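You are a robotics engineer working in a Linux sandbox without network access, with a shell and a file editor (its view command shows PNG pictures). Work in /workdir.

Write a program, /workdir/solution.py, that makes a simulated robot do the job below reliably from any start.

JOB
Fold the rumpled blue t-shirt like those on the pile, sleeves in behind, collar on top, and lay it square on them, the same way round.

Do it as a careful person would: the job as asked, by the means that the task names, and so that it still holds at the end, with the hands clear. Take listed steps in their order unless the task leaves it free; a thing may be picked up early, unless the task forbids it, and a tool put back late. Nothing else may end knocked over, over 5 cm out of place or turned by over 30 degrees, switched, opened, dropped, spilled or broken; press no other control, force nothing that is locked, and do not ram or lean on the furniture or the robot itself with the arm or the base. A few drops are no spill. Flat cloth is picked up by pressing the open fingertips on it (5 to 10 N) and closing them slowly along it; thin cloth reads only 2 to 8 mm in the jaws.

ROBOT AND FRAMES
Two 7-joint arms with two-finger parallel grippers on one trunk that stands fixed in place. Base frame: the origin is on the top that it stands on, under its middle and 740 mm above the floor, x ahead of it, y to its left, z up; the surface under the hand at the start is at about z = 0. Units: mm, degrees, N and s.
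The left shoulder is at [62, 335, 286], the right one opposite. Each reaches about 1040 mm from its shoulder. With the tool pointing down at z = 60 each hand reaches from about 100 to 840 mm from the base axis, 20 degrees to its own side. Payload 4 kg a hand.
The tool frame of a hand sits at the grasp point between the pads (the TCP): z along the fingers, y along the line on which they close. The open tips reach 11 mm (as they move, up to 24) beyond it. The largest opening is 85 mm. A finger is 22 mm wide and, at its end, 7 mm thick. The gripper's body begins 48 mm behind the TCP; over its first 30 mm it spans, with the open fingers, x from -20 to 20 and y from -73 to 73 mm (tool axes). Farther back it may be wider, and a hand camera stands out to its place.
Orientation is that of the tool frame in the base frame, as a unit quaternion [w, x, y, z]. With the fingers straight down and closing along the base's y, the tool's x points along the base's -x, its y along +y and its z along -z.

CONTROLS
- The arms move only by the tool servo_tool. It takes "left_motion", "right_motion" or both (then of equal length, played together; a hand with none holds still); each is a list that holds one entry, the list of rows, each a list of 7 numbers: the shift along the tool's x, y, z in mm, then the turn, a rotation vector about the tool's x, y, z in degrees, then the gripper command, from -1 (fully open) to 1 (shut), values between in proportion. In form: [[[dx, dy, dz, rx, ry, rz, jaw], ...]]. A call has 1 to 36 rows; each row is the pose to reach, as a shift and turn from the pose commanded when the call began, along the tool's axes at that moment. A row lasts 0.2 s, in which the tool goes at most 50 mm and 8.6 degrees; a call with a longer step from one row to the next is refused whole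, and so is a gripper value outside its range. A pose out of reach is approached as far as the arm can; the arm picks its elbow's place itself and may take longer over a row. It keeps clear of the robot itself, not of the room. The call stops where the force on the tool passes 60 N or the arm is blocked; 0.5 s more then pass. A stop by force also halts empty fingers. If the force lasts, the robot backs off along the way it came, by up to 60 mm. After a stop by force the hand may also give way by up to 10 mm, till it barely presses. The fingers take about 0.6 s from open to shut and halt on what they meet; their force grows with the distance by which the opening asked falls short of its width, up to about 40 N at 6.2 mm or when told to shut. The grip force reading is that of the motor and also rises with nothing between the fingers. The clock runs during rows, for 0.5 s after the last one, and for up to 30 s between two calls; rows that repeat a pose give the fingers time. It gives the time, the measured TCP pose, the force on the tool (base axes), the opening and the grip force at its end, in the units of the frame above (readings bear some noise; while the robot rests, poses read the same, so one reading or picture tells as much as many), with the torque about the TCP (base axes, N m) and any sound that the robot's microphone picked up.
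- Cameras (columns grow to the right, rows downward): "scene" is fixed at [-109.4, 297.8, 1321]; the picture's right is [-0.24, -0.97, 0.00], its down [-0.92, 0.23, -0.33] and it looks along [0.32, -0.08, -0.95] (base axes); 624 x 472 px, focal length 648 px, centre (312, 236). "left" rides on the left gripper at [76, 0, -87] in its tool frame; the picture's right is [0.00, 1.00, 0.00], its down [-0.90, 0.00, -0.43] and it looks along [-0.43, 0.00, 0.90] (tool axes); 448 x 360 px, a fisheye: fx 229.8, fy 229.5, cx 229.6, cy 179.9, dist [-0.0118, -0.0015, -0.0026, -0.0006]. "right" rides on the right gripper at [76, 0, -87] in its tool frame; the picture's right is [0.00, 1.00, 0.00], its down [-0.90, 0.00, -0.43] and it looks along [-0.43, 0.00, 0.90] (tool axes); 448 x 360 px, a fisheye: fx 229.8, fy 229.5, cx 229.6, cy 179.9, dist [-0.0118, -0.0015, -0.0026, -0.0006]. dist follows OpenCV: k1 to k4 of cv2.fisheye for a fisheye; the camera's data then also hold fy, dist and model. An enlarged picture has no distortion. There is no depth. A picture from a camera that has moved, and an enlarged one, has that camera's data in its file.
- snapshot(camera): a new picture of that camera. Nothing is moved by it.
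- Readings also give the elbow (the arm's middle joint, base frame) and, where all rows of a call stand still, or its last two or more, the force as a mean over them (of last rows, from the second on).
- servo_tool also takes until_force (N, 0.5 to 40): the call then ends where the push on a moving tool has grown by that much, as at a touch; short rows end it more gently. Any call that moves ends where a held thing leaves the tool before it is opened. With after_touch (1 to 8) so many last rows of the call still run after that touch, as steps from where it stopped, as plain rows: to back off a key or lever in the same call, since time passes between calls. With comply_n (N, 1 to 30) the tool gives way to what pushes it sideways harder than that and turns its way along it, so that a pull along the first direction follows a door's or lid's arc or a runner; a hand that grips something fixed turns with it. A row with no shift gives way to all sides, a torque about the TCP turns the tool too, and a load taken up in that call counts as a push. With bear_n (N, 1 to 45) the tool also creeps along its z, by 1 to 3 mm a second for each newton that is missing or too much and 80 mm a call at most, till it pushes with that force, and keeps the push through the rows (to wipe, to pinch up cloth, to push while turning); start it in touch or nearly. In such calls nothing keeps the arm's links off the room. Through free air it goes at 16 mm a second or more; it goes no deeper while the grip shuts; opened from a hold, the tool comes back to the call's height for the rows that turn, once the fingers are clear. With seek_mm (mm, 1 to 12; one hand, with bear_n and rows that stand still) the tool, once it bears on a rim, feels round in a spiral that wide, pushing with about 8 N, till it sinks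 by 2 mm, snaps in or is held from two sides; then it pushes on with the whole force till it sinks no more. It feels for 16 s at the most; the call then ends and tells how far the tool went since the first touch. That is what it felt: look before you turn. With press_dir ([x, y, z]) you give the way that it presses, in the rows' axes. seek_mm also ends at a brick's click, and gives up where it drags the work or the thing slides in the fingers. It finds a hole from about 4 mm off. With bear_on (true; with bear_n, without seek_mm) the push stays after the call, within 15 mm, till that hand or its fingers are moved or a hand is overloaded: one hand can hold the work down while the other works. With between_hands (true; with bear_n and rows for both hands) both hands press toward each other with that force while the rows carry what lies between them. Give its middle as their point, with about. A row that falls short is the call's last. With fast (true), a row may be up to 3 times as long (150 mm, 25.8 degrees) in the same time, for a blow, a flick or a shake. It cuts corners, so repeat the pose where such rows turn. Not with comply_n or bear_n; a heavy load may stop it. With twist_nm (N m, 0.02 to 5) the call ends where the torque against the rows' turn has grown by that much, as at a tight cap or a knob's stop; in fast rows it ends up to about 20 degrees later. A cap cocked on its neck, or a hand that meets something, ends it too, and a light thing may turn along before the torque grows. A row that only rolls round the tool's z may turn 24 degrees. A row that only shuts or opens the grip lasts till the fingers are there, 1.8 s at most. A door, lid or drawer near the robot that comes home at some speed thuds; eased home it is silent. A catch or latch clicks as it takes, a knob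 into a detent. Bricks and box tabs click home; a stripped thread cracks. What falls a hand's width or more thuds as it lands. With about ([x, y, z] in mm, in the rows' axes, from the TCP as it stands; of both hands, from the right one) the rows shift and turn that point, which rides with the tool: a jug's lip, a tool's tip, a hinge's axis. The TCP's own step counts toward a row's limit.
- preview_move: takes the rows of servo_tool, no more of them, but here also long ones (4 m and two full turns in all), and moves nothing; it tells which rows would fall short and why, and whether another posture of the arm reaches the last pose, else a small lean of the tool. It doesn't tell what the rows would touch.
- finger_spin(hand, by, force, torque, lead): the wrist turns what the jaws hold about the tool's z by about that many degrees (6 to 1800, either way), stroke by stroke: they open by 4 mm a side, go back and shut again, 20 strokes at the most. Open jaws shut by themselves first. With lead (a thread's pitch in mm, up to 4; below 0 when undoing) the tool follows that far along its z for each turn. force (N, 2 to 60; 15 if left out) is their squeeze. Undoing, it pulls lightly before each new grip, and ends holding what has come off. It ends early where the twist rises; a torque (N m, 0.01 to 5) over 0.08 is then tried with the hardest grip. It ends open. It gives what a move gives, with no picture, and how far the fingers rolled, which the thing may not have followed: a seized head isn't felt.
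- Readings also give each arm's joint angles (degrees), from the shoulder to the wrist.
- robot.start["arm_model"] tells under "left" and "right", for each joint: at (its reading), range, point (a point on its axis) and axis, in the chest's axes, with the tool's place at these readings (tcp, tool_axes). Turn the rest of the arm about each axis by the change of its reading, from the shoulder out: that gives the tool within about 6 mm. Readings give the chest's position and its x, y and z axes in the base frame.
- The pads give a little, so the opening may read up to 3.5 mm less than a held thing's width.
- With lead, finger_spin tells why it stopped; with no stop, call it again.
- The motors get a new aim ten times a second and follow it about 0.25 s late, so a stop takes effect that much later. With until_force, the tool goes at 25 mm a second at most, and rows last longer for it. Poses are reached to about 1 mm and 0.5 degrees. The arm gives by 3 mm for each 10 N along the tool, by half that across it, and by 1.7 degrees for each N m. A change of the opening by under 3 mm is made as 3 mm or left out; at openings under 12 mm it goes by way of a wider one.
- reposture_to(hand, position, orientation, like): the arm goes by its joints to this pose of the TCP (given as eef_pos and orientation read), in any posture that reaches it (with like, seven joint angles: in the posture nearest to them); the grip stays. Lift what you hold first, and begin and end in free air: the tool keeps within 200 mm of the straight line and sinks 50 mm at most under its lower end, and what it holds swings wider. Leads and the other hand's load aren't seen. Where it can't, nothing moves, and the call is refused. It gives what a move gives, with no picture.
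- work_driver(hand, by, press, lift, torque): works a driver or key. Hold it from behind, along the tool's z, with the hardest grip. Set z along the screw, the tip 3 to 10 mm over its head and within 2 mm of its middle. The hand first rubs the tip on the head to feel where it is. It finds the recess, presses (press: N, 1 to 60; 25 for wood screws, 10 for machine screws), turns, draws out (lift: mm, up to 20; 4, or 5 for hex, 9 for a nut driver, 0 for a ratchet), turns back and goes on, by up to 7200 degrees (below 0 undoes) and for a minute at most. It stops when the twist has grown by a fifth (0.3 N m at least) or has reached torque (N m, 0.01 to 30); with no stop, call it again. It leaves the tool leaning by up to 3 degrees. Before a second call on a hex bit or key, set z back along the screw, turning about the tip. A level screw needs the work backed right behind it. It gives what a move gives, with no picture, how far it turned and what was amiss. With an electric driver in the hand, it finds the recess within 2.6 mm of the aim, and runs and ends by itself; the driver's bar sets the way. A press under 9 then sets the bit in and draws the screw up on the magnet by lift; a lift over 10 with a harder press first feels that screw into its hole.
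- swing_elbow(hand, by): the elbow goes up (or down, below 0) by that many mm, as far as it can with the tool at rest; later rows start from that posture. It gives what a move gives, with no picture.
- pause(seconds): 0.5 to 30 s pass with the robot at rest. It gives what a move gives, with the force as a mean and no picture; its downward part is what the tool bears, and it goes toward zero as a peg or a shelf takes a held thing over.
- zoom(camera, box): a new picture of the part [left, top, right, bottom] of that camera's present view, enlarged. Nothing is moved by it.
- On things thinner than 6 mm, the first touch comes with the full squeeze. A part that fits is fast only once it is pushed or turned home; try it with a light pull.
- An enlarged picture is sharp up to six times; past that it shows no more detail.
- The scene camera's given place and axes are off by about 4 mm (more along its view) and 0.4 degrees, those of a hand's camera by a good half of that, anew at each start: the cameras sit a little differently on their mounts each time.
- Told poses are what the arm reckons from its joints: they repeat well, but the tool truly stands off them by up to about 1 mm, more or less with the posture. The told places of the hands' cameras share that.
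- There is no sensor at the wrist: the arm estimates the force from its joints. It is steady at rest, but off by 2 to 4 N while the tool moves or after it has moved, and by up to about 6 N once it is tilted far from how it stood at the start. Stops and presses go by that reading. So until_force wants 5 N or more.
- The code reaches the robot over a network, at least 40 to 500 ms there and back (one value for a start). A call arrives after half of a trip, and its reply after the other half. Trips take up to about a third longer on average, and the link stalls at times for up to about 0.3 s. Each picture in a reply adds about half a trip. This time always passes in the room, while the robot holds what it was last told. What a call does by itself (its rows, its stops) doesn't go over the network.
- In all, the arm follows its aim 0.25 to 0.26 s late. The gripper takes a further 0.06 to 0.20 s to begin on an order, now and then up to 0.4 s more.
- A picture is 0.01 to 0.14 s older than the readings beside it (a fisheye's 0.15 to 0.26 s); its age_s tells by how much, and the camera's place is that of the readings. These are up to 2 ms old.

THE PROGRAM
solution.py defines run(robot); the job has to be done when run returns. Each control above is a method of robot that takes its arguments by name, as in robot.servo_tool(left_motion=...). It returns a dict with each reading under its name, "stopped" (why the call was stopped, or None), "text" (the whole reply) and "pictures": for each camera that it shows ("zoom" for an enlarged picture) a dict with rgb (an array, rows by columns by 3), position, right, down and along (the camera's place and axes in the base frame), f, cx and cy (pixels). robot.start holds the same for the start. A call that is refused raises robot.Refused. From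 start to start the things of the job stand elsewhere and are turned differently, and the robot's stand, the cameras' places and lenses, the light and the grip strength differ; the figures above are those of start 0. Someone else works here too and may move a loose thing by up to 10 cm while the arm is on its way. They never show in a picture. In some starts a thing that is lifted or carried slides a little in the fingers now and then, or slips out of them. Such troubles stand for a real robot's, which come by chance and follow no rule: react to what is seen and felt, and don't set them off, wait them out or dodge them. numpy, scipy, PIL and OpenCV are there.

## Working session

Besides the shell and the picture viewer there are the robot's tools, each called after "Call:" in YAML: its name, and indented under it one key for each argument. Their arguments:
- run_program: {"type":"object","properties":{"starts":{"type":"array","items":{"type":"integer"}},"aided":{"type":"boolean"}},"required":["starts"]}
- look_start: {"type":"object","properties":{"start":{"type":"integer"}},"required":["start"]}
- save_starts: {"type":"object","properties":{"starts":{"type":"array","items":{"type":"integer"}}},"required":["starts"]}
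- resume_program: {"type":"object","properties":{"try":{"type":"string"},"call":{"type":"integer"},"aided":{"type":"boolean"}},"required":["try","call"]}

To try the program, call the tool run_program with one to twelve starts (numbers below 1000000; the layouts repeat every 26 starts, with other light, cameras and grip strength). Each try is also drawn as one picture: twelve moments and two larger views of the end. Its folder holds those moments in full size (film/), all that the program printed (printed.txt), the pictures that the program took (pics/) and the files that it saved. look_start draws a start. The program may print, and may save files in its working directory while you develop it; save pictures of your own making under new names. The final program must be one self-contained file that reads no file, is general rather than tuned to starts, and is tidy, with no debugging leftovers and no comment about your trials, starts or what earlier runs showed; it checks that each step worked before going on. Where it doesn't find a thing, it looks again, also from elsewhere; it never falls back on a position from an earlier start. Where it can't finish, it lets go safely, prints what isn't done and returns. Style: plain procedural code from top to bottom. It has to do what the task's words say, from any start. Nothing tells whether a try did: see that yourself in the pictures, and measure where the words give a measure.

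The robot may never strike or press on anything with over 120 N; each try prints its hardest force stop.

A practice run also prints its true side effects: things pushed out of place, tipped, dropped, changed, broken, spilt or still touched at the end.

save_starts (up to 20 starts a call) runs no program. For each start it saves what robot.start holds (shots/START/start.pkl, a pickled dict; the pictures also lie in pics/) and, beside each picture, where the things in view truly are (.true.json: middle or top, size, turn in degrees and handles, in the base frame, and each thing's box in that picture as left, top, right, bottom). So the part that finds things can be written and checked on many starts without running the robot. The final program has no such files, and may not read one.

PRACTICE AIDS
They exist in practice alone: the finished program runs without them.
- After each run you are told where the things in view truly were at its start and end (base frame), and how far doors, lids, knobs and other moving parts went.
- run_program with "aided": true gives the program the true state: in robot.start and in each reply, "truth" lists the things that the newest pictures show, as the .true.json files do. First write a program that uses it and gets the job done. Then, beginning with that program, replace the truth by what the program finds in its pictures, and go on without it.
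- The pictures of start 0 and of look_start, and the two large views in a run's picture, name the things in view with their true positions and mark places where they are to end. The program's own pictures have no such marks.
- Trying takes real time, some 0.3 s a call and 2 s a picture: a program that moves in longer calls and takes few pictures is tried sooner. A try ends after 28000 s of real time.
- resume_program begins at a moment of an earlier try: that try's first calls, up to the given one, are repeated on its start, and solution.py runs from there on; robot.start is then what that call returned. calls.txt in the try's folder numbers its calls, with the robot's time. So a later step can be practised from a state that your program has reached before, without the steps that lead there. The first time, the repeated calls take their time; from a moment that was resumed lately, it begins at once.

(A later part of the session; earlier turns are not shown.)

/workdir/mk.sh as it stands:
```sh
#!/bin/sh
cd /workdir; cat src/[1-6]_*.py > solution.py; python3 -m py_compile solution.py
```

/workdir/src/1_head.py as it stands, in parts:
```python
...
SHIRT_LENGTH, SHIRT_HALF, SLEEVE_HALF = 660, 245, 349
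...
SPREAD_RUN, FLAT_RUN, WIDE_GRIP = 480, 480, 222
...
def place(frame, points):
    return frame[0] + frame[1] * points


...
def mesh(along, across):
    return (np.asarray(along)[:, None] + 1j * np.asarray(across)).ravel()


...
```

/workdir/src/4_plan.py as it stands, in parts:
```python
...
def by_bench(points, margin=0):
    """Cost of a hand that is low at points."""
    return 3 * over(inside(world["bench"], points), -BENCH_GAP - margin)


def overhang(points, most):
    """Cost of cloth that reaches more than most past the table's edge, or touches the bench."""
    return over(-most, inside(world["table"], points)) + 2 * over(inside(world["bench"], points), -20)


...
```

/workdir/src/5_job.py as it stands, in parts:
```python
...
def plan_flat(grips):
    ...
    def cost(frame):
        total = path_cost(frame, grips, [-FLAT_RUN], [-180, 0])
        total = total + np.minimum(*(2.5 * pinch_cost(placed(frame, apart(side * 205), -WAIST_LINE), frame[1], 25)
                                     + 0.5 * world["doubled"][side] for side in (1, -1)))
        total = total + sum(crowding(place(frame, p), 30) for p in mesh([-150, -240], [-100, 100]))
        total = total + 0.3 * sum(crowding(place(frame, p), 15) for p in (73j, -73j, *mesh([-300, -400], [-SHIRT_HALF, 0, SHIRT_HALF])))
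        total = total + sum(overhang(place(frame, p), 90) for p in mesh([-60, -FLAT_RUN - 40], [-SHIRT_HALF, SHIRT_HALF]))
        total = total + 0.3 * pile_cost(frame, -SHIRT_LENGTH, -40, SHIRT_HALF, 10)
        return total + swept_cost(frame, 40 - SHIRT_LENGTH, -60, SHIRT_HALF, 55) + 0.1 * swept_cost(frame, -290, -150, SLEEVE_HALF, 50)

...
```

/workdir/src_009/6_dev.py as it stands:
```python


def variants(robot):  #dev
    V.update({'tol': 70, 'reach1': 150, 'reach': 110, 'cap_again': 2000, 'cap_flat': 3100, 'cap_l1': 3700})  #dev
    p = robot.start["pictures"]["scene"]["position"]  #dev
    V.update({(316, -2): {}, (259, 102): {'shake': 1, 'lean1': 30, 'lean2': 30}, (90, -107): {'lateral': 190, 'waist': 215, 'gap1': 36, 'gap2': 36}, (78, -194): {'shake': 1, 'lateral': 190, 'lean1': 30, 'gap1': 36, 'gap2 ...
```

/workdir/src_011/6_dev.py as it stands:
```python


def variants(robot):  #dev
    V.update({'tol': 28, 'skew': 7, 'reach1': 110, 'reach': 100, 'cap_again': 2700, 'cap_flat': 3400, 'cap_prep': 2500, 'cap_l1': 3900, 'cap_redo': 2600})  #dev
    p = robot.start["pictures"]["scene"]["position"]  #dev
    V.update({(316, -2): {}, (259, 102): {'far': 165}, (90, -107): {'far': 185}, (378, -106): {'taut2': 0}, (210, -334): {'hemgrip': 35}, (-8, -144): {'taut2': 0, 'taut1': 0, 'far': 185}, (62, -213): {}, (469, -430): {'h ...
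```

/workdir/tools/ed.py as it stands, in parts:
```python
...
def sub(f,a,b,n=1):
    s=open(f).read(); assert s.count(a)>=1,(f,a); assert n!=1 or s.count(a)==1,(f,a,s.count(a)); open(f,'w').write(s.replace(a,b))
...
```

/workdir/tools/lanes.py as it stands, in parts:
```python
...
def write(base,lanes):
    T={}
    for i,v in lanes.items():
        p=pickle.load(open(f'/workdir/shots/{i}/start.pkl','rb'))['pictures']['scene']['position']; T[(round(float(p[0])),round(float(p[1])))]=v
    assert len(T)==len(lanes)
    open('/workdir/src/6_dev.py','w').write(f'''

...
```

```bash
cd /workdir; sed -n 301,600p src/5_job.py; cat src/6_dev.py
```

```text
    """The two places on a side fold by which the doubled shirt is carried; the one at the collar takes the hem too."""
    hem = 2 * length - SHIRT_LENGTH + 6
    return {collar_hand: 1j * side * NEAR_LINE - max(hem, 55) - V.get("hemgrip", 25), OTHER[collar_hand]: 1j * side * NEAR_LINE + 22 - length}


def to_pile(pile, grips):
    """The legs that carry the doubled shirt over the pile, and those that lay its far side outward and its front back over that.

    A hand that can't reach the far edge waits above while the cloth rolls out to it.
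    """
    inward, span = -1j * np.sign(grips["left"].imag), abs(grips["left"] - grips["right"])
    width, sleeve = NEAR_LINE + V.get("far", FAR_LINE), SLEEVE_HALF - V.get("far", FAR_LINE)
    ways = np.arange(width + 1)
    reach = {hand: ways[abs(place(pile, grips[hand] + ways * inward) - rig["base"][hand]) < 1040].max(initial=0) for hand in HANDS}
    short = max(min(reach.values()), width - sleeve)

    def at(way, z, step=35):
        return pair_leg(spanned({hand: place(pile, grips[hand] + min(way, reach[hand]) * inward) for hand in HANDS}, span), PILE_Z + z, step)

    path = [(way, 2 * width - 27 - way) for way in sorted({width - sleeve, short, width})] + [(short, short - 27)] * int(short < width)
    return ([pair_leg(gate, width + sleeve + 30) for gate in gates(placed(pile, grips, NEAR_LINE * inward))] + [at(width - sleeve, width + sleeve + 25, 40)],
            [at(*point) for point in path + [(NARROW / 2 + 15, 40), (NARROW / 2, 25)]])


def weigh_side(side, collar_hand):
    """The cost of laying the shirt on the pile by that side fold and with that hand at the collar."""
    grips = side_grips(side, collar_hand)
    legs, ends = sum(to_pile(world["pile"], grips), []), placed(world["pile"], grips)
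    now = {hand: np.nan_to_num(goal) for hand, goal in legs[0][0].items()}
    for hand, point in spots(now).items():
        now[hand][3] = heading(hand, point) + wrist_turn(hand, point, 1j * (spots(now)["left"] - spots(now)["right"]), spin_to(spots(now), ends)[hand])
    paths, worst = rows_of(now, legs[1:])
    radii = np.array([abs(ends[hand] - rig["base"][hand]) for hand in HANDS])
    lean = sum(np.hypot(*paths[hand][-1, 5:]) for hand in HANDS)
    return worst + clash(spots(now)) + 0.4 * lean + (over(radii, 900) + 0.08 * over(radii, 600)).sum()


def side_options(frame, margin=0):
    """For each side fold and each hand at the collar: the cost of carrying from frame to the pile."""
    costs = {}
    for option, cost in world["sides"].items():
        start, end = placed(frame, side_grips(*option)), placed(world["pile"], side_grips(*option))
        for hand, spin in spin_to(start, end).items():
            cost = cost + over(abs(wrist_turn(hand, start[hand], 1j * frame[1], spin) + spin), 150)
        costs[option] = cost + pinch_cost(start, 1j * frame[1], margin) + 0.3 * over(abs(swing(start, end)), 90)
    return costs


def waist_grips(frame, edges):
    """Where each hand takes the flat shirt on the line of the fold, and the cost of reaching there."""
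    across = edges[:, None] - np.arange(SHIRT_HALF - WIDE_GRIP, 110, 8)
    in_frame = 1j * across * [[1], [-1]]
    on_table = place(frame, in_frame - WAIST_LINE)
    options = []
    for hands in (HANDS, HANDS[::-1]):
        reach = pinch_cost(dict(zip(hands, (on_table[0][:, None], on_table[1]))), frame[1], 0)
        cost = reach - 0.4 * np.add.outer(*across) + 0.25 * world["doubled"][OUTWARD[hands[0]]]
        best = np.unravel_index(np.argmin(cost), cost.shape)
        options.append((cost[best], dict(zip(hands, on_table[[0, 1], best])), dict(zip(hands, in_frame[[0, 1], best])), reach[best]))
    return min(options, key=lambda option: option[0])[1:]


def plan_doubled(grips):
    """Where to lay the doubled shirt from these grips, so that a side fold can be taken."""
    def cost(frame):
        total = path_cost(frame, grips, [70], [-100, -210, 25 - WAIST_LINE])
        total = total + 2.5 * np.minimum.reduce(list(side_options(frame, 20).values()))
        total = total + sum(crowding(place(frame, p), 35) for p in mesh([-150, -220, -FOLD_LENGTH], [-100, 100]))
        total = total + 0.3 * sum(crowding(place(frame, p), 20) for p in (73j, -73j, *mesh([-90, -230, -FOLD_LENGTH], [-SHIRT_HALF, SHIRT_HALF])))
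        total = total + 0.5 * pile_cost(frame, -FOLD_LENGTH, -20, SHIRT_HALF, 20)
        total = total + sum(overhang(place(frame, p), 70) for p in mesh([70, -FOLD_LENGTH], [-SHIRT_HALF, SHIRT_HALF]))
        return total + swept_cost(frame, -FOLD_LENGTH, 50, SHIRT_HALF, 55) + 0.1 * swept_cost(frame, -290, -100, SLEEVE_HALF, 50)

    return best_frame(cost)


def fold_length(frame, points, grips):
    """Hang the flat shirt by its waist and lay it down doubled, with its hem behind."""
    goal, worst = plan_doubled(grips)
    hang = WAIST_LINE - NARROW / 2
    log("length fold", fr(frame), ri(list(points.values())), ri(list(grips.values())), "to", fr(goal), "cost %.0f" % worst)  #dev
    pinch(points, dict.fromkeys(HANDS, frame[1]), goals=placed(goal, grips, -hang))
    lift(0, hang + 70)
    grips = tauten(grips, 40)
    carry(pair_leg(placed(goal, grips, 65), hang + 90, 55))
    lay(laying(goal, grips, ((70, hang + 35), (-hang / 2, hang / 2 - 15), (15 - hang, 25), (-hang, 20))))
    world["laid"] = goal
    return "doubled", place(goal, mesh([20, -FOLD_LENGTH - 20], [-280, 280]))


def fold_sides(frame, length):
    """Hang the doubled shirt by one side fold and lay it on the pile with both sides behind."""
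    locate_pile(pile_box()[0][0])
    costs = side_options(frame)
    side, collar_hand = min(costs, key=costs.get)
    grips = side_grips(side, collar_hand, length)
    pile = place(world["pile"], (length - FOLD_LENGTH) / 2 + V.get("along", 3)), world["pile"][1]
    log("side fold", fr(frame), side, collar_hand, "cost %.0f" % min(costs.values()), ri(list(placed(frame, grips).values())), "to", fr(pile), ri(list(placed(pile, grips).values())))  #dev
    pinch(placed(frame, grips), dict.fromkeys(HANDS, 1j * frame[1]), goals=placed(pile, grips))
    lift(-200j * side * frame[1], NEAR_LINE + SLEEVE_HALF + 40)
    grips = tauten(grips, 24)
    rig["gates"] = gates(placed(pile, grips, -1j * side * NEAR_LINE))
    there, down = to_pile(pile, grips)
    carry(*there)
    lay(down)
    come_back()
    return "piled", place(pile, mesh([0, -FOLD_LENGTH], [-FOLD_HALF, FOLD_HALF]))


def put_down():
    """Lower whatever is held to a free part of the table and let go. Tells where."""
    free = PLAN[::8, ::8].ravel()
    centre = free[np.argmin(crowding(free, 260) + sum(strain(hand, free, 300, 650) for hand in HANDS))]
    for attempt in range(4):
        try:
            if attempt or max(inside(world["bench"], point) for point in spots().values()) > -BENCH_GAP:
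                move(leg({hand: aim(spot(hand) + 40 * unit(centre - spot(hand)), rig["state"][hand][2] + 40) for hand in HANDS}, 20))
            come_back()
            for hand in sorted(HANDS, key=lambda hand: (holds(hand), rig["state"][hand][2])):
                if holds(hand) and not holds(OTHER[hand]):
                    move(leg({hand: aim(z=max(rig["state"][hand][2], 700))}))
                    move(leg({OTHER[hand]: rest(OTHER[hand])}, 80), leg({hand: aim(centre, 760, heading(hand, centre), lean=0j)}, 60),
                         leg({}, rows=3), leg({hand: aim(z=120)}, 60))
                let_go([hand], NARROW)
            break
        except RuntimeError as trouble:
            print("Stopped while putting the shirt down:", trouble)
    return centre + mesh([-250, 250], [-250, 250])


def start_over(stage, view, frame):
    """Take the shirt up where the shaking has the best chance, and shake it out."""
    cap("again")  #dev
    points = PLAN[view["shirt"]]
    if world.pop("heap", False) and len(points) * CELL ** 2 < 95000 and abs(points - points.mean()).max() < 230:
        holder = take_heap(view)
        return shake_out(holder, 520, OTHER[holder])
    if frame:
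        holder = take_corner(view, place(frame, top_edge(300 * world["sleeve_side"])), world["sleeve_hand"])
    elif stage == "spread":
        holder = take_corner(view, world["sleeve_end"][0], OTHER[world["sleeve_end"][1]])
        return shake_out(holder, 790, world["sleeve_end"][1])
    else:
        holder = take_corner(view)
    return shake_out(holder, 790, holder)


def next_step(stage, view):
    """Do what the shirt's look calls for. Tells the new stage, and where the shirt then lies."""
    yoke, edges = find_yoke(view)
    chest, laid = find_print(view, view["shirt"]), world.pop("laid", None)
    if laid: log("expected", stage, fr(laid), *[f and (ri(local(laid, f[0])), round(bearing(f[1] / laid[1]))) for f in (yoke, chest)])  #dev
    up = yoke and face_up(view, yoke)
    if chest and yoke and abs(chest[0] - yoke[0]) < 15:
        chest = (chest[0] + yoke[0]) / 2, unit(chest[1] + yoke[1])
    if stage == "doubled" and (chest or up):
        frame = chest or yoke
        length, skew = cross_fold(view, frame) or (FOLD_LENGTH, 0)
        sides = side_edges(view, frame, 300)
        log("lengths %.0f skew %.1f" % (length, skew), ri(sides))  #dev
        if abs(length - FOLD_LENGTH) < V.get("tol", 14) and abs(skew) < V.get("skew", 4) and sides.min() > V.get("side2", 200):
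            return fold_sides((frame[0], frame[1] * turn(skew / 2)), length)
    if stage == "flat" and chest:
        sides = side_edges(view, chest, WAIST_LINE)
        points, grips, cost = waist_grips(chest, sides)
        log("waist", ri(sides), "cost %.0f" % cost)  #dev
        if sides.min() > V.get("side1", 175) and cost < 80:
            cap("l1")  #dev
            return fold_length(chest, points, grips)
    if yoke and stage != "doubled":
        points, grips, cost = shoulder_grips(yoke, edges, up)
        awkward = world["flat"][np.sign(grips["left"].imag)] > min(world["flat"].values()) + 400
        if stage == "spread":
            held = np.sign(local(yoke, world["sleeve_end"][0]).imag) * (1 if up else -1)
            world["sleeve_side"] = -held if awkward else held
        log("shoulders cost %.0f" % cost, "awkward" * int(awkward), world["sleeve_side"])  #dev
        if cost < 90 and not awkward:
            cap("flat")  #dev
            return lay_flat(view, yoke, points, grips)
    return start_over(stage, view, chest or laid)


def take_off_pile():
    """Take the shirt that lies on the pile by a place in easy reach. Tells the hand."""
    points = place(world["pile"], mesh(np.arange(-60, -330, -20), np.arange(-100, 101, 20)))
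    costs = {hand: strain(hand, points) + 0.1 * abs(points - place(world["pile"], -70 + 100j * world["sleeve_side"]))
             + 30 * (hand != world["sleeve_hand"]) for hand in HANDS}
    hand = min(HANDS, key=lambda h: costs[h].min())
    point = points[np.argmin(costs[hand])]
    log("off pile", hand, ri(point))  #dev
    move(leg({OTHER[hand]: rest(OTHER[hand])}, 100))
    pinch({hand: point}, {hand: any_closing(hand, point, world["pile"][1])}, PILE_Z + 12)
    move(leg({hand: aim(z=790)}, 50))
    return hand


def lies_square(points):
    """Whether the folded shirt lies square on the pile, with nothing sticking out."""
    points = ring(points, 40)
    view = view_of(points, PILE_Z + 15)
    photo("scene")  #dev
    chest = find_print(view, inside(pile_box(), PLAN) > -40)
    log("final", chest and (ri(local(world["pile"], chest[0])), round(bearing(chest[1] / world["pile"][1]), 1)))  #dev
    hand = min(HANDS, key=lambda h: abs(spot(h) - complex(*view["eye"][:2])))  #dev
    stand, out = spot(hand), turn(rig["state"][hand][3])  #dev
    for shift in (0, 70j + 40, -70j + 40):  #dev
        if shift: move(leg({hand: aim(stand + shift * out)}), leg({}, rows=2))  #dev
        c, r, _ = pixels(photo(hand), points, PILE_Z + 15)  #dev
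        rig["robot"].zoom(camera=hand, box=[max(0, int(c.min())), max(0, int(r.min())), min(447, int(c.max())), min(359, int(r.max()))])  #dev
        rig["n"] += 1; log(" ", rig["n"], "zoom", hand)  #dev
    return bool(chest) and abs(chest[0] - world["pile"][0]) < 22 and abs(bearing(chest[1] / world["pile"][1])) < 5


def cap(name):  #dev
    if time.time() - rig["t0"] > V.get("cap_" + name, 1e9): raise TimeoutError("CAP")  #dev


def weigh_hands():
    """Which hand had better hold which side in each step, with the pile where it is."""
    world["sleeve_hand"] = min(HANDS, key=lambda hand: plan_spread(350, hand)[0] + 60 * (hand == "right"))
    sides = {(side, hand): weigh_side(side, hand) for side in (1, -1) for hand in HANDS}
    world["sides"] = {option: cost - min(sides.values()) for option, cost in sides.items()}
    world["doubled"] = {side: plan_doubled(apart(side * WIDE_GRIP))[1] for side in (1, -1)}
    world["flat"] = {side: plan_flat(apart(side * 205, -80))[1] for side in (1, -1)}
    log("weighed", world["sleeve_hand"], *[{k: int(v) for k, v in d.items()} for d in (sides, world["doubled"], world["flat"])])  #dev


def job():
    stage, points = "rumpled", survey()
    weigh_hands()
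    for _ in range(30):
        try:
            if stage == "piled":
                if lies_square(points):
                    return
                cap("redo")  #dev
                holder = take_off_pile()
                stage, points = shake_out(holder, 790, holder)
            view = see_shirt(points)
            photo("scene")  #dev
            if not view["shirt"].any():
                print("Not done: I can't find the shirt.")
                return
            for hand in HANDS:
                if abs(rig["reading"][hand + "_joint angles"][2]) > 20:
                    straighten(hand)
            stage, points = next_step(stage, view)
        except RuntimeError as trouble:
            log("TROUBLE", trouble)  #dev
            stage, points = "rumpled", put_down()


def run(robot):
    rig.update(robot=robot, reading=robot.start, state={}, sent={}, base={}, gates=[], dazzled=dict.fromkeys(HANDS, False))
    rig.update(t0=time.time(), n=0); world.clear(); variants(robot)  #dev
    world.update(heap=True, tried=[], sleeve_side=1)
    for hand in HANDS:
        base = np.add(robot.start["arm_model"][hand]["point"][0], robot.start["chest position"])
        rig["base"][hand], rig["state"][hand] = complex(*base[:2]), aim(yaw=0, gap=OPEN)
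        resync(hand)
    try:
        job()
    except Exception:  #dev
        log(traceback.format_exc()); print("EXC", traceback.format_exc()[-100:])  #dev


def variants(robot):  #dev
    V.update({})  #dev
    p = robot.start["pictures"]["scene"]["position"]  #dev
    V.update({(481, 145): {'k': 'survey'}, (314, -208): {'k': 'survey'}, (-109, 298): {'k': 'plain', 'text': 1}, (579, 173): {'k': 'swing'}, (82, 288): {'k': 'like'}, (179, 7): {'k': 'like2'}, (136, -153): {'k': 'plain', 'f': 0.6, 'text': 1}}.get((round(float(p[0])), round(float(p[1]))), {})); log(V)  #dev
```

```bash
cd /workdir; cat tools/plans.py tools/ed.py tools/lanes.py; cat tools/mock.py
```

```text
import sys,os; sys.path[:0]=['/workdir/tools','/workdir']
from lay import *
import time
os.chdir('/tmp'); open('log.txt','w')
shirt=np.r_[S.top_edge(np.linspace(-204,204,30)),-189+349j,-289+292j,-279+242j,-660+245j,-660-245j,-279-242j,-289-292j,-189-349j]
dbl=np.where(shirt.real<-364,-364+1j*shirt.imag,shirt)
def arrows(im,f,g,a,b,col):
    for h in g: cv2.arrowedLine(im,px(S.place(f,g[h]+a))[0].tolist(),px(S.place(f,g[h]+b))[0].tolist(),(255,0,255) if h=='left' else (0,170,170),1,tipLength=.05)
ims=[];lab=[]
for i in sys.argv[1:]:
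    t=time.time(); im=base(i); S.weigh_hands()
    r={h:S.plan_spread(350,h) for h in S.HANDS}; h=min(r,key=lambda h:r[h][0]); c,f,sd=r[h]
    sh=np.array([379j,-110+344j,-239+280j,-330+166j,-363+24j,-353-168j,-240-186j,-216-140j,-379j])
    poly(im,S.place(f,sh if sd*S.OUTWARD[h]>0 else sh.conj()),(0,0,255)); arrows(im,f,S.apart(350*sd),-S.SPREAD_RUN,0,0)
    ims.append(im); lab.append(f"{i} {h[0]} {r['left'][0]:.0f} {r['right'][0]:.0f}")
    for sg in (1,-1):
        im=base(i); g={'left':-80+210j*sg,'right':-80-210j*sg}; f,c=S.plan_flat(g); poly(im,S.place(f,shirt),(0,0,255)); arrows(im,f,g,-S.FLAT_RUN,0,0); ims.append(im); lab.append(f'{c:.0f}')
    for sg in (1,-1):
        im=base(i); g={'left':222j*sg,'right':-222j*sg}; f,c=S.plan_doubled(g); poly(im,S.place(f,dbl),(0,0,255)); arrows(im,f,g,70,-324,0); o=S.side_options(f); k=min(o,key=o.get)
        for hh,p in S.side_grips(*k).items():
            for ff in (f,S.world['pile']): cv2.circle(im,px(S.place(ff,p))[0].tolist(),4,(255,0,255) if hh=='left' else (0,170,170),-1)
        ims.append(im); lab.append(f'{c:.0f} {o[k]:.0f}')
    print(i,round(time.time()-t,1))
mont(ims,5,'/workdir/view/a.png',0.95,lab)
H,M,SEE,P,J=['/workdir/src/'+x for x in('1_head.py','2_move.py','3_see.py','4_plan.py','5_job.py')]
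def sub(f,a,b,n=1):
    s=open(f).read(); assert s.count(a)>=1,(f,a); assert n!=1 or s.count(a)==1,(f,a,s.count(a)); open(f,'w').write(s.replace(a,b))
def cut(f,a,b,new):
    s=open(f).read(); i=s.index(a); j=s.index(b,i+1) if b else len(s); open(f,'w').write(s[:i]+new+s[j:])
# writes src/6_dev.py from a dict start -> variant
import pickle,sys
def write(base,lanes):
    T={}
    for i,v in lanes.items():
        p=pickle.load(open(f'/workdir/shots/{i}/start.pkl','rb'))['pictures']['scene']['position']; T[(round(float(p[0])),round(float(p[1])))]=v
    assert len(T)==len(lanes)
    open('/workdir/src/6_dev.py','w').write(f'''

def variants(robot):  #dev
    V.update({base!r})  #dev
    p = robot.start["pictures"]["scene"]["position"]  #dev
    V.update({T!r}.get((round(float(p[0])), round(float(p[1]))), {{}})); log(V)  #dev
''')
# rough stand-in for the robot: single-layer cloth without self contact, kinematic arms, flat rendering
import sys,os,pickle,json,time,numpy as np,cv2,mujoco
sys.path[:0]=['/workdir/tools','/workdir']
from scipy.spatial.transform import Rotation as Rot
from cloth import pattern
from kin import Arm
from geo import project
H=('left','right'); LAY=json.load(open('/workdir/tools/layouts.json')); LAY['10']['c']=[290,-180]
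for i,p in {0:[[-200,-200],-135],3:[[-195,-205],-140],9:[[-260,-215],-135],14:[[-220,-200],-130],21:[[-200,200],-45],24:[[-200,190],-50],5:[[145,-620],-90],23:[[90,-600],-92]}.items():
    if not LAY[str(i)]['pile']: LAY[str(i)]['pile']=p
if os.path.exists('/workdir/tools/piles.json'):
    for i,p in json.load(open('/workdir/tools/piles.json')).items(): LAY[i]['pile']=p
def bench(i):
    i%=26; L=LAY[str(i)]; n=np.exp(1j*np.radians(180 if i in(2,4,10,17) else -45 if i in(0,3,9,14) else 0 if i in(5,15,23) else -135 if i in(21,24) else 45))
    return (complex(*L['c'])+n*(768+365j),n),400,415
def inb(b,p):
    q=(p-b[0][0])/b[0][1]; return np.minimum(b[1]-abs(q.real),b[2]-abs(q.imag))
def seg(a,b,c,d):
    t=np.linspace(0,1,9)[:,None]; return np.linalg.norm((a+t*(b-a))[:,None]-(c+t*(d-c))[None],axis=-1).min()
class Refused(Exception): pass
class Robot:
    Refused=Refused
    def __init__(s,i,young=1.2e4):
        s.start=pickle.load(open(f'/workdir/shots/{i%26}/start.pkl','rb')); s.r=dict(s.start); s.L=L=LAY[str(i%26)]; s.rng=np.random.default_rng(i); s.film=[]; s.warn=[]; s.b=bench(i)
        s.P,s.T=pattern(33); n=s.n=len(s.P); pc,py=L['pile']; s.pc=complex(*pc); s.pd=np.exp(1j*np.radians(py+90)); s.tc=complex(*L['c']); s.td=np.exp(1j*np.radians(L['a']))
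        q=(s.P[:,0]+1j*(s.P[:,1]-330))*np.exp(2j*np.pi*s.rng.random())+complex(*L['heap'])
        bodies=''.join(f'<body name="b{k}" pos="{q[k].real/1e3} {q[k].imag/1e3} 0.05"><joint type="slide" axis="1 0 0"/><joint type="slide" axis="0 1 0"/><joint type="slide" axis="0 0 1"/><geom size="0.004" mass="{0.16/n}" contype="0" conaffinity="1" friction="0.6" solref="0.01 1"/></body>' for k in range(n))
        s.m=m=mujoco.MjModel.from_xml_string(f'''<mujoco><size memory="60M"/><option timestep="0.005" solver="CG" iterations="30" tolerance="1e-5" jacobian="sparse"/>
<worldbody><geom type="plane" size="3 3 .1" friction="0.6" conaffinity="0"/><geom type="box" size=".186 .143 .039" pos="{pc[0]/1e3} {pc[1]/1e3} 0" euler="0 0 {py+90}" friction="0.6" conaffinity="0"/>{bodies}</worldbody>
<deformable><flex name="c" dim="2" radius="0.002" body="{' '.join(f'b{k}' for k in range(n))}" vertex="{' '.join(['0']*3*n)}" element="{' '.join(map(str,s.T.ravel()))}"><contact contype="0" conaffinity="0" selfcollide="none" internal="false"/>
<elasticity young="{young}" poisson="0" thickness="0.006" elastic2d="bend"/></flex></deformable><equality><flex flex="c" solref="0.01 1" solimp="0.97 0.99 0.001"/></equality></mujoco>''')
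        s.d=mujoco.MjData(m); m.dof_damping[:]=0.16/n*4; s.x0=np.c_[q.real,q.imag,q.real*0+50]; s.pins={h:{} for h in H}; s.layer=np.zeros(n); s.clock=0; s.M0=m.dof_M0.copy()
        s.arm={h:Arm(s.start,h) for h in H}; s.q={h:np.array(s.start[h+'_joint angles'],float) for h in H}; s.gap={h:85 for h in H}
        s.pose={h:(np.array(s.r[h+'_eef_pos'],float),Rot.from_quat(np.roll(s.r[h+'_orientation'],-1))) for h in H}
        k=int(np.argmin(np.linalg.norm(s.P-[s.rng.normal()*50,330+s.rng.normal()*50],axis=1))); s.pins['left']={k:np.zeros(3)}; s.mass(); hp=np.array(L['heap'],float)
        for z,tt,j in((550,2,0),(550,1,0),(250,1.2,25),(130,.6,25),(20,.6,0)): s.step({'left':np.r_[hp+s.rng.normal(size=2)*j,z]},tt)
        s.pins['left']={}; s.mass(); s.step({},0.6); x=s.X(); s.d.qpos[:]+=np.tile(np.r_[hp-(x[:,:2].max(0)+x[:,:2].min(0))/2,0],n)/1e3; s.heap=True
    def X(s): return s.x0+s.d.qpos.reshape(-1,3)*1e3
    def mass(s):
        s.m.dof_M0[:]=s.M0; s.m.dof_armature[:]=0
        for h in H:
            for k in s.pins[h]: s.m.dof_M0[3*k:3*k+3]=100; s.m.dof_armature[3*k:3*k+3]=100
    def floor(s,p):
        q=(p[...,0]+1j*p[...,1]-s.pc)/s.pd; return 39.*((abs(q.real)<186)&(abs(q.imag)<143))
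    def step(s,tips,T):
        N=int(round(T/0.005)); x=s.X(); idx=[];v=[]
        for h,p in tips.items():
            for k,o in s.pins[h].items(): idx.append(k); v.append((p+o-x[k])/1e3/T)
        if idx: s.frozen=False
        if getattr(s,'frozen',0): return
        if not idx and abs(s.d.qvel).max()<0.01 and s.clock: return
        for j in range(N):
            if idx: s.d.qvel.reshape(-1,3)[idx]=v
            mujoco.mj_step(s.m,s.d)
        s.clock+=1; x=s.X(); h=x[:,2]-s.floor(x); s.layer=np.where(h>14,s.clock+h/50,s.layer)
    def tip(s,h): return s.pose[h][0]+s.pose[h][1].apply([0,0,24])
    def grip(s,h,g):
        if g>1 and s.pins[h]:
            s.pins[h]={}; s.mass()
            if getattr(s,'taut',None) is not None and not any(s.pins.values()) and os.environ.get('IDEAL'):
                a,b=[complex(*s.tip(k)[:2]) for k in H]; mid=(a+b)/2; u=(a-b)/abs(a-b); n=1j*u*np.sign(((s.taut-mid)/(1j*u)).real)
                sg=1 if s.rng.random()<.7 else -1; Q=(s.P[:,0]*(1 if s.rng.random()<.5 else -1)+1j*s.P[:,1]-(-349+189j))/(.784+.621j); z=mid+sg*u*(379-Q.real)+n*(abs(Q.imag)-80)
                x=np.c_[z.real,z.imag,z.real*0]; x[:,2]=s.floor(x)+5; s.d.qpos[:]=((x-s.x0)/1e3).ravel(); s.d.qvel[:]=0; s.layer=s.clock+(Q.imag>0)*1.; s.frozen=True
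            if not any(s.pins.values()): s.taut=None
        if g<1<s.gap[h]:
            p=s.tip(h); x=s.X(); e=s.pose[h][1].inv().apply(x-p); dist=np.hypot(e[:,0],e[:,1]*0.7); ok=np.where((dist<27)&(abs(x[:,2]-p[2])<(90 if s.heap else 30)))[0]
            if len(ok):
                if s.heap: ok=[ok[np.argmax(s.layer[ok])]]; s.heap=False
                pick=[]
                for k in sorted(ok,key=lambda k:dist[k]):
                    if all(np.linalg.norm(s.P[k]-s.P[j])>70 for j in pick): pick.append(k)
                s.pins[h]={k:np.r_[(x[k]-p)[:2],0] for k in pick}; s.mass(); s.say('grip',h,[s.P[k].round().tolist() for k in pick])
        s.gap[h]=g
    def say(s,*a): print('   MOCK',*a,file=open('log.txt','a'))
    def check(s,hs):
        W={}; pts={}
        for h in H:
            if h in hs:
                s.q[h],e=s.arm[h].ik(s.pose[h][0],s.pose[h][1].as_matrix(),s.q[h],it=12,margin=1); W['ik '+h]=(-e*300,-8)
            p,R,P,A=s.arm[h].fk(s.q[h]); pts[h]=[P[1],P[3],P[5],s.tip(h)]
            W['mast '+h]=(min(seg(a,b,np.array([25,0,0.]),np.array([-238,0,1000.])) for a,b in zip(pts[h],pts[h][1:])),72)
            e=s.pose[h][0]+s.pose[h][1].apply([[0,45,0],[0,-45,0],[0,70,-65],[0,-70,-65],[98,25,-87],[98,-25,-87],[-45,0,-130],[45,0,-130]]); W['bench '+h]=(-np.minimum(inb(s.b,e@[1,1j,0]),160-e[:,2]).max(),8)
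        W['arms']=(min(seg(a,b,c,d) for a,b in zip(pts['left'],pts['left'][1:]) for c,d in zip(pts['right'],pts['right'][1:])),108)
        x=s.X(); q=(x[:,0]+1j*x[:,1]-s.tc)/s.td; W['off table']=(-((abs(q.real)>600)|(abs(q.imag)>350)).mean()*100,-25)
        W['cloth on bench']=(-inb(s.b,x@[1,1j,0]).max(),-15)
        for k,(v,lim) in W.items():
            if v<lim: s.w[k]=min(s.w.get(k,1e9),round(v))
    def reply(s,dt,stopped=None):
        s.r['t']=round(s.r['t']+dt,1); s.r['stopped']=stopped; s.r['text']=''
        for h in H:
            s.r[h+'_eef_pos']=s.pose[h][0].tolist(); s.r[h+'_orientation']=np.roll(s.pose[h][1].as_quat(),1).tolist(); s.r[h+'_joint angles']=s.q[h].tolist()
            s.r[h+'_opening']=5.0 if s.pins[h] else round(s.gap[h],1)
        return dict(s.r)
    def servo_tool(s,fast=False,bear_n=None,until_force=None,**kw):
        rows={h:np.array(kw[h+'_motion'][0]) for h in H if h+'_motion' in kw}; k=3 if fast else 1; s.w={}; stopped=None
        assert not(fast and bear_n) and len({len(r) for r in rows.values()})==1
        for h,r in rows.items():
            assert 0<len(r)<=36 and np.isfinite(r).all(); a=np.vstack([np.zeros(7),r]); R=Rot.from_rotvec(a[:,3:6],degrees=True)
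            if np.linalg.norm(np.diff(a[:,:3],axis=0),axis=1).max()>50*k or np.degrees((R[:-1].inv()*R[1:]).magnitude()).max()>8.6*k: s.say('STEP TOO LONG'); raise Refused('step')
        if bear_n:
            for h in rows: p=s.tip(h); s.pose[h][0][2]+=s.floor(p)+3-p[2]
        p0=dict(s.pose)
        for i in range(len(r)):
            for h in rows: s.pose[h]=(p0[h][0]+p0[h][1].apply(rows[h][i,:3]),p0[h][1]*Rot.from_rotvec(rows[h][i,3:6],degrees=True))
            s.step({h:s.tip(h) for h in H},0.2)
            for h in rows: s.grip(h,(1-rows[h][i,6])*42.5)
            s.check(rows)
            if all(s.pins.values()):
                x=s.X(); e=max(np.linalg.norm(x[a]-x[b])-np.linalg.norm(s.P[a]-s.P[b]) for a in s.pins['left'] for b in s.pins['right'])
                if e>0 and until_force: stopped='touch'; break
                if e>25: s.w['overstretch']=round(e)
        s.step({h:s.tip(h) for h in H},0.6)
        if until_force and np.linalg.norm(s.tip('left')-s.tip('right'))>570: s.taut=complex(*(s.tip('left')+s.tip('right'))[:2])/2
        if s.w: s.say('WARN',s.w); s.warn.append(s.w)
        return s.reply(0.2*(i+1)+0.8+(1.8 if bear_n else 0),stopped)
    def pause(s,seconds): s.step({h:s.tip(h) for h in H},seconds); return s.reply(seconds)
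    def reposture_to(s,hand,position,orientation,like=None):
        s.pose[hand]=(np.array(position),Rot.from_quat(np.roll(orientation,-1))); s.q[hand]=s.arm[hand].ik(position,s.pose[hand][1].as_matrix(),like)[0]; return s.reply(8)
    def render(s,p,shape):
        c,r=np.meshgrid(np.arange(shape[1])-p['cx'],np.arange(shape[0])-p['cy']); rr=np.hypot(c,r)/p['f']+1e-9
        th=rr*(1+0.0135*rr*rr) if 'model' in p else np.arctan(rr); k=np.sin(th)/rr/p['f']
        D=(c*k)[...,None]*p['right']+(r*k)[...,None]*p['down']+np.cos(th)[...,None]*p['along']
        def hit(z): t=(z-p['position'][2])/np.minimum(D[...,2],-1e-3); return complex(*p['position'][:2])+t*(D[...,0]+1j*D[...,1])
        im=np.full((*shape,3),(110,105,100),np.uint8); g=hit(0); q=(g-s.tc)/s.td; im[(abs(q.real)<600)&(abs(q.imag)<350)]=(200,195,170)
        for b in(0,-70,60+330j,60-330j): im[abs(g-b)<46]=(60,62,70) if abs(b)<100 else (225,225,225)
        for z in(5,20,35):
            q=(hit(z)-s.pc)/s.pd-186; a=abs(q.imag); im[(q.real>-372)&(a<143)&(q.real<-np.where(a<73,25*(1-(a/73)**2),.473*(a-73)))]=(75,100,155) if z>30 else (50,65,110)
        im[(abs(q.real+185)<20)&(a<100)]=(225,220,215); im[(abs(q.real+228)<10)&(a<100)]=(150,125,105)
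        d=inb(s.b,hit(160)); im[d>0]=(140,140,145); im[(d>0)&(inb((s.b[0],400,315),hit(160))>0)]=(205,170,120)
        x=s.X(); uv=project(p,x); L=s.layer[s.T].mean(1)
        for t in s.T[np.argsort(L)]:
            if abs(uv[t]).max()>1500 or np.ptp(uv[t],axis=0).max()>200: continue
            nrm=np.cross(x[t[1]]-x[t[0]],x[t[2]]-x[t[0]]); up=nrm@(p['position']-x[t[0]])>0; m=s.P[t].mean(0); sh=0.7+0.3*abs(nrm[2])/np.linalg.norm(nrm)
            col=np.array((70,90,140) if up else (60,85,130))*sh
            cv2.fillConvexPoly(im,np.int32(uv[t]*16),col.tolist(),8,4)
            if up and abs(m[0])<130 and 120<m[1]<250:
                A=cv2.getAffineTransform(np.float32(s.P[t]),np.float32(uv[t]))
                for y0,y1,c in((156,196,(225,220,215)),(201,207,(190,150,100)),(216,230,(150,125,105))):
                    ar,pl=cv2.intersectConvexConvex(np.float32(s.P[t]),np.float32([[-99,y0],[99,y0],[99,y1],[-99,y1]]))
                    if ar>0: cv2.fillConvexPoly(im,np.int32((pl[:,0]@A[:,:2].T+A[:,2])*16),c,8,4)
        return im
    def zoom(s,camera,box): pass
    def snapshot(s,camera):
        if camera=='scene':
            p=dict(position=np.array([200,-100,3000.]),right=np.array([0,-1.,0]),down=np.array([-1.,0,0]),along=np.array([0,0,-1.]),f=600,cx=150,cy=140); im=p['rgb']=s.render(p,(280,300)); im=im[:,:,::-1].copy()
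            for h in H: cv2.polylines(im,[np.int32(project(p,np.array([[60,330 if h=='left' else -330,0],s.tip(h)])))],False,(0,0,255) if s.pins[h] else (0,200,0))
            s.film.append(im)
        else:
            x,R=s.pose[camera]; p=dict(s.start['pictures'][camera],position=x+R.apply([76,0,-87]),right=R.apply([0,1,0]),down=R.apply([-.9027,0,-.4302]),along=R.apply([-.4302,0,.9027])); p['rgb']=s.render(p,(360,448))
        s.reply(0.3); return {'pictures':{camera:p}}
def one(i):
    import importlib,solution; importlib.reload(solution); d=f'/tmp/mock/{i}'; os.makedirs(d,exist_ok=True); os.chdir(d); open('log.txt','w'); t=time.time()
    r=Robot(i); solution.run(r); r.snapshot('scene')
    from mont import mont
    mont(r.film,8,'film.png'); x=r.X(); q=(x[:,0]+1j*x[:,1]-r.pc)/r.pd; W={}
    for w in r.warn:
        for k,v in w.items(): W[k]=min(W.get(k,1e9),v)
    L=open('log.txt').read()
    return f"{i} t={r.r['t']} real={time.time()-t:.0f} along {q.real.min()+186:.0f} {q.real.max()-186:.0f} across {q.imag.min()+143:.0f} {q.imag.max()-143:.0f} spread {L.count('spread')} flat {L.count('lay flat')} L1 {L.count('length fold')} L2 {L.count('side fold')} trouble {L.count('TROUBLE')} {W}"
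if __name__=='__main__':
    from multiprocessing import Pool
    with Pool(2) as p:
        for r in p.imap(one,[int(a) for a in sys.argv[1:]]): print(r,flush=True)
```

```bash
cd /workdir; python3 - <<'E'
import sys; sys.path.insert(0,'tools')
from ed import *
import lanes
sub(J,"""        total = total + sum(overhang(place(frame, p), 90) for p in mesh([-60, -FLAT_RUN - 40], [-SHIRT_HALF, SHIRT_HALF]))
""","""        total = total + sum(overhang(place(frame, p), 90) for p in mesh([-60, -FLAT_RUN - 40], [-SHIRT_HALF, SHIRT_HALF]))
        total = total + sum(by_bench(place(frame, p), -50) for p in mesh([-FLAT_RUN - 110], [-SHIRT_HALF, 0, SHIRT_HALF]))
""")
lanes.write({}, {})
E
./mk.sh; OMP_NUM_THREADS=1 python3 tools/plans.py 0 3 9 15 23
```

```text
0 4.2
3 3.6
9 4.3
15 3.1
23 4.3
```

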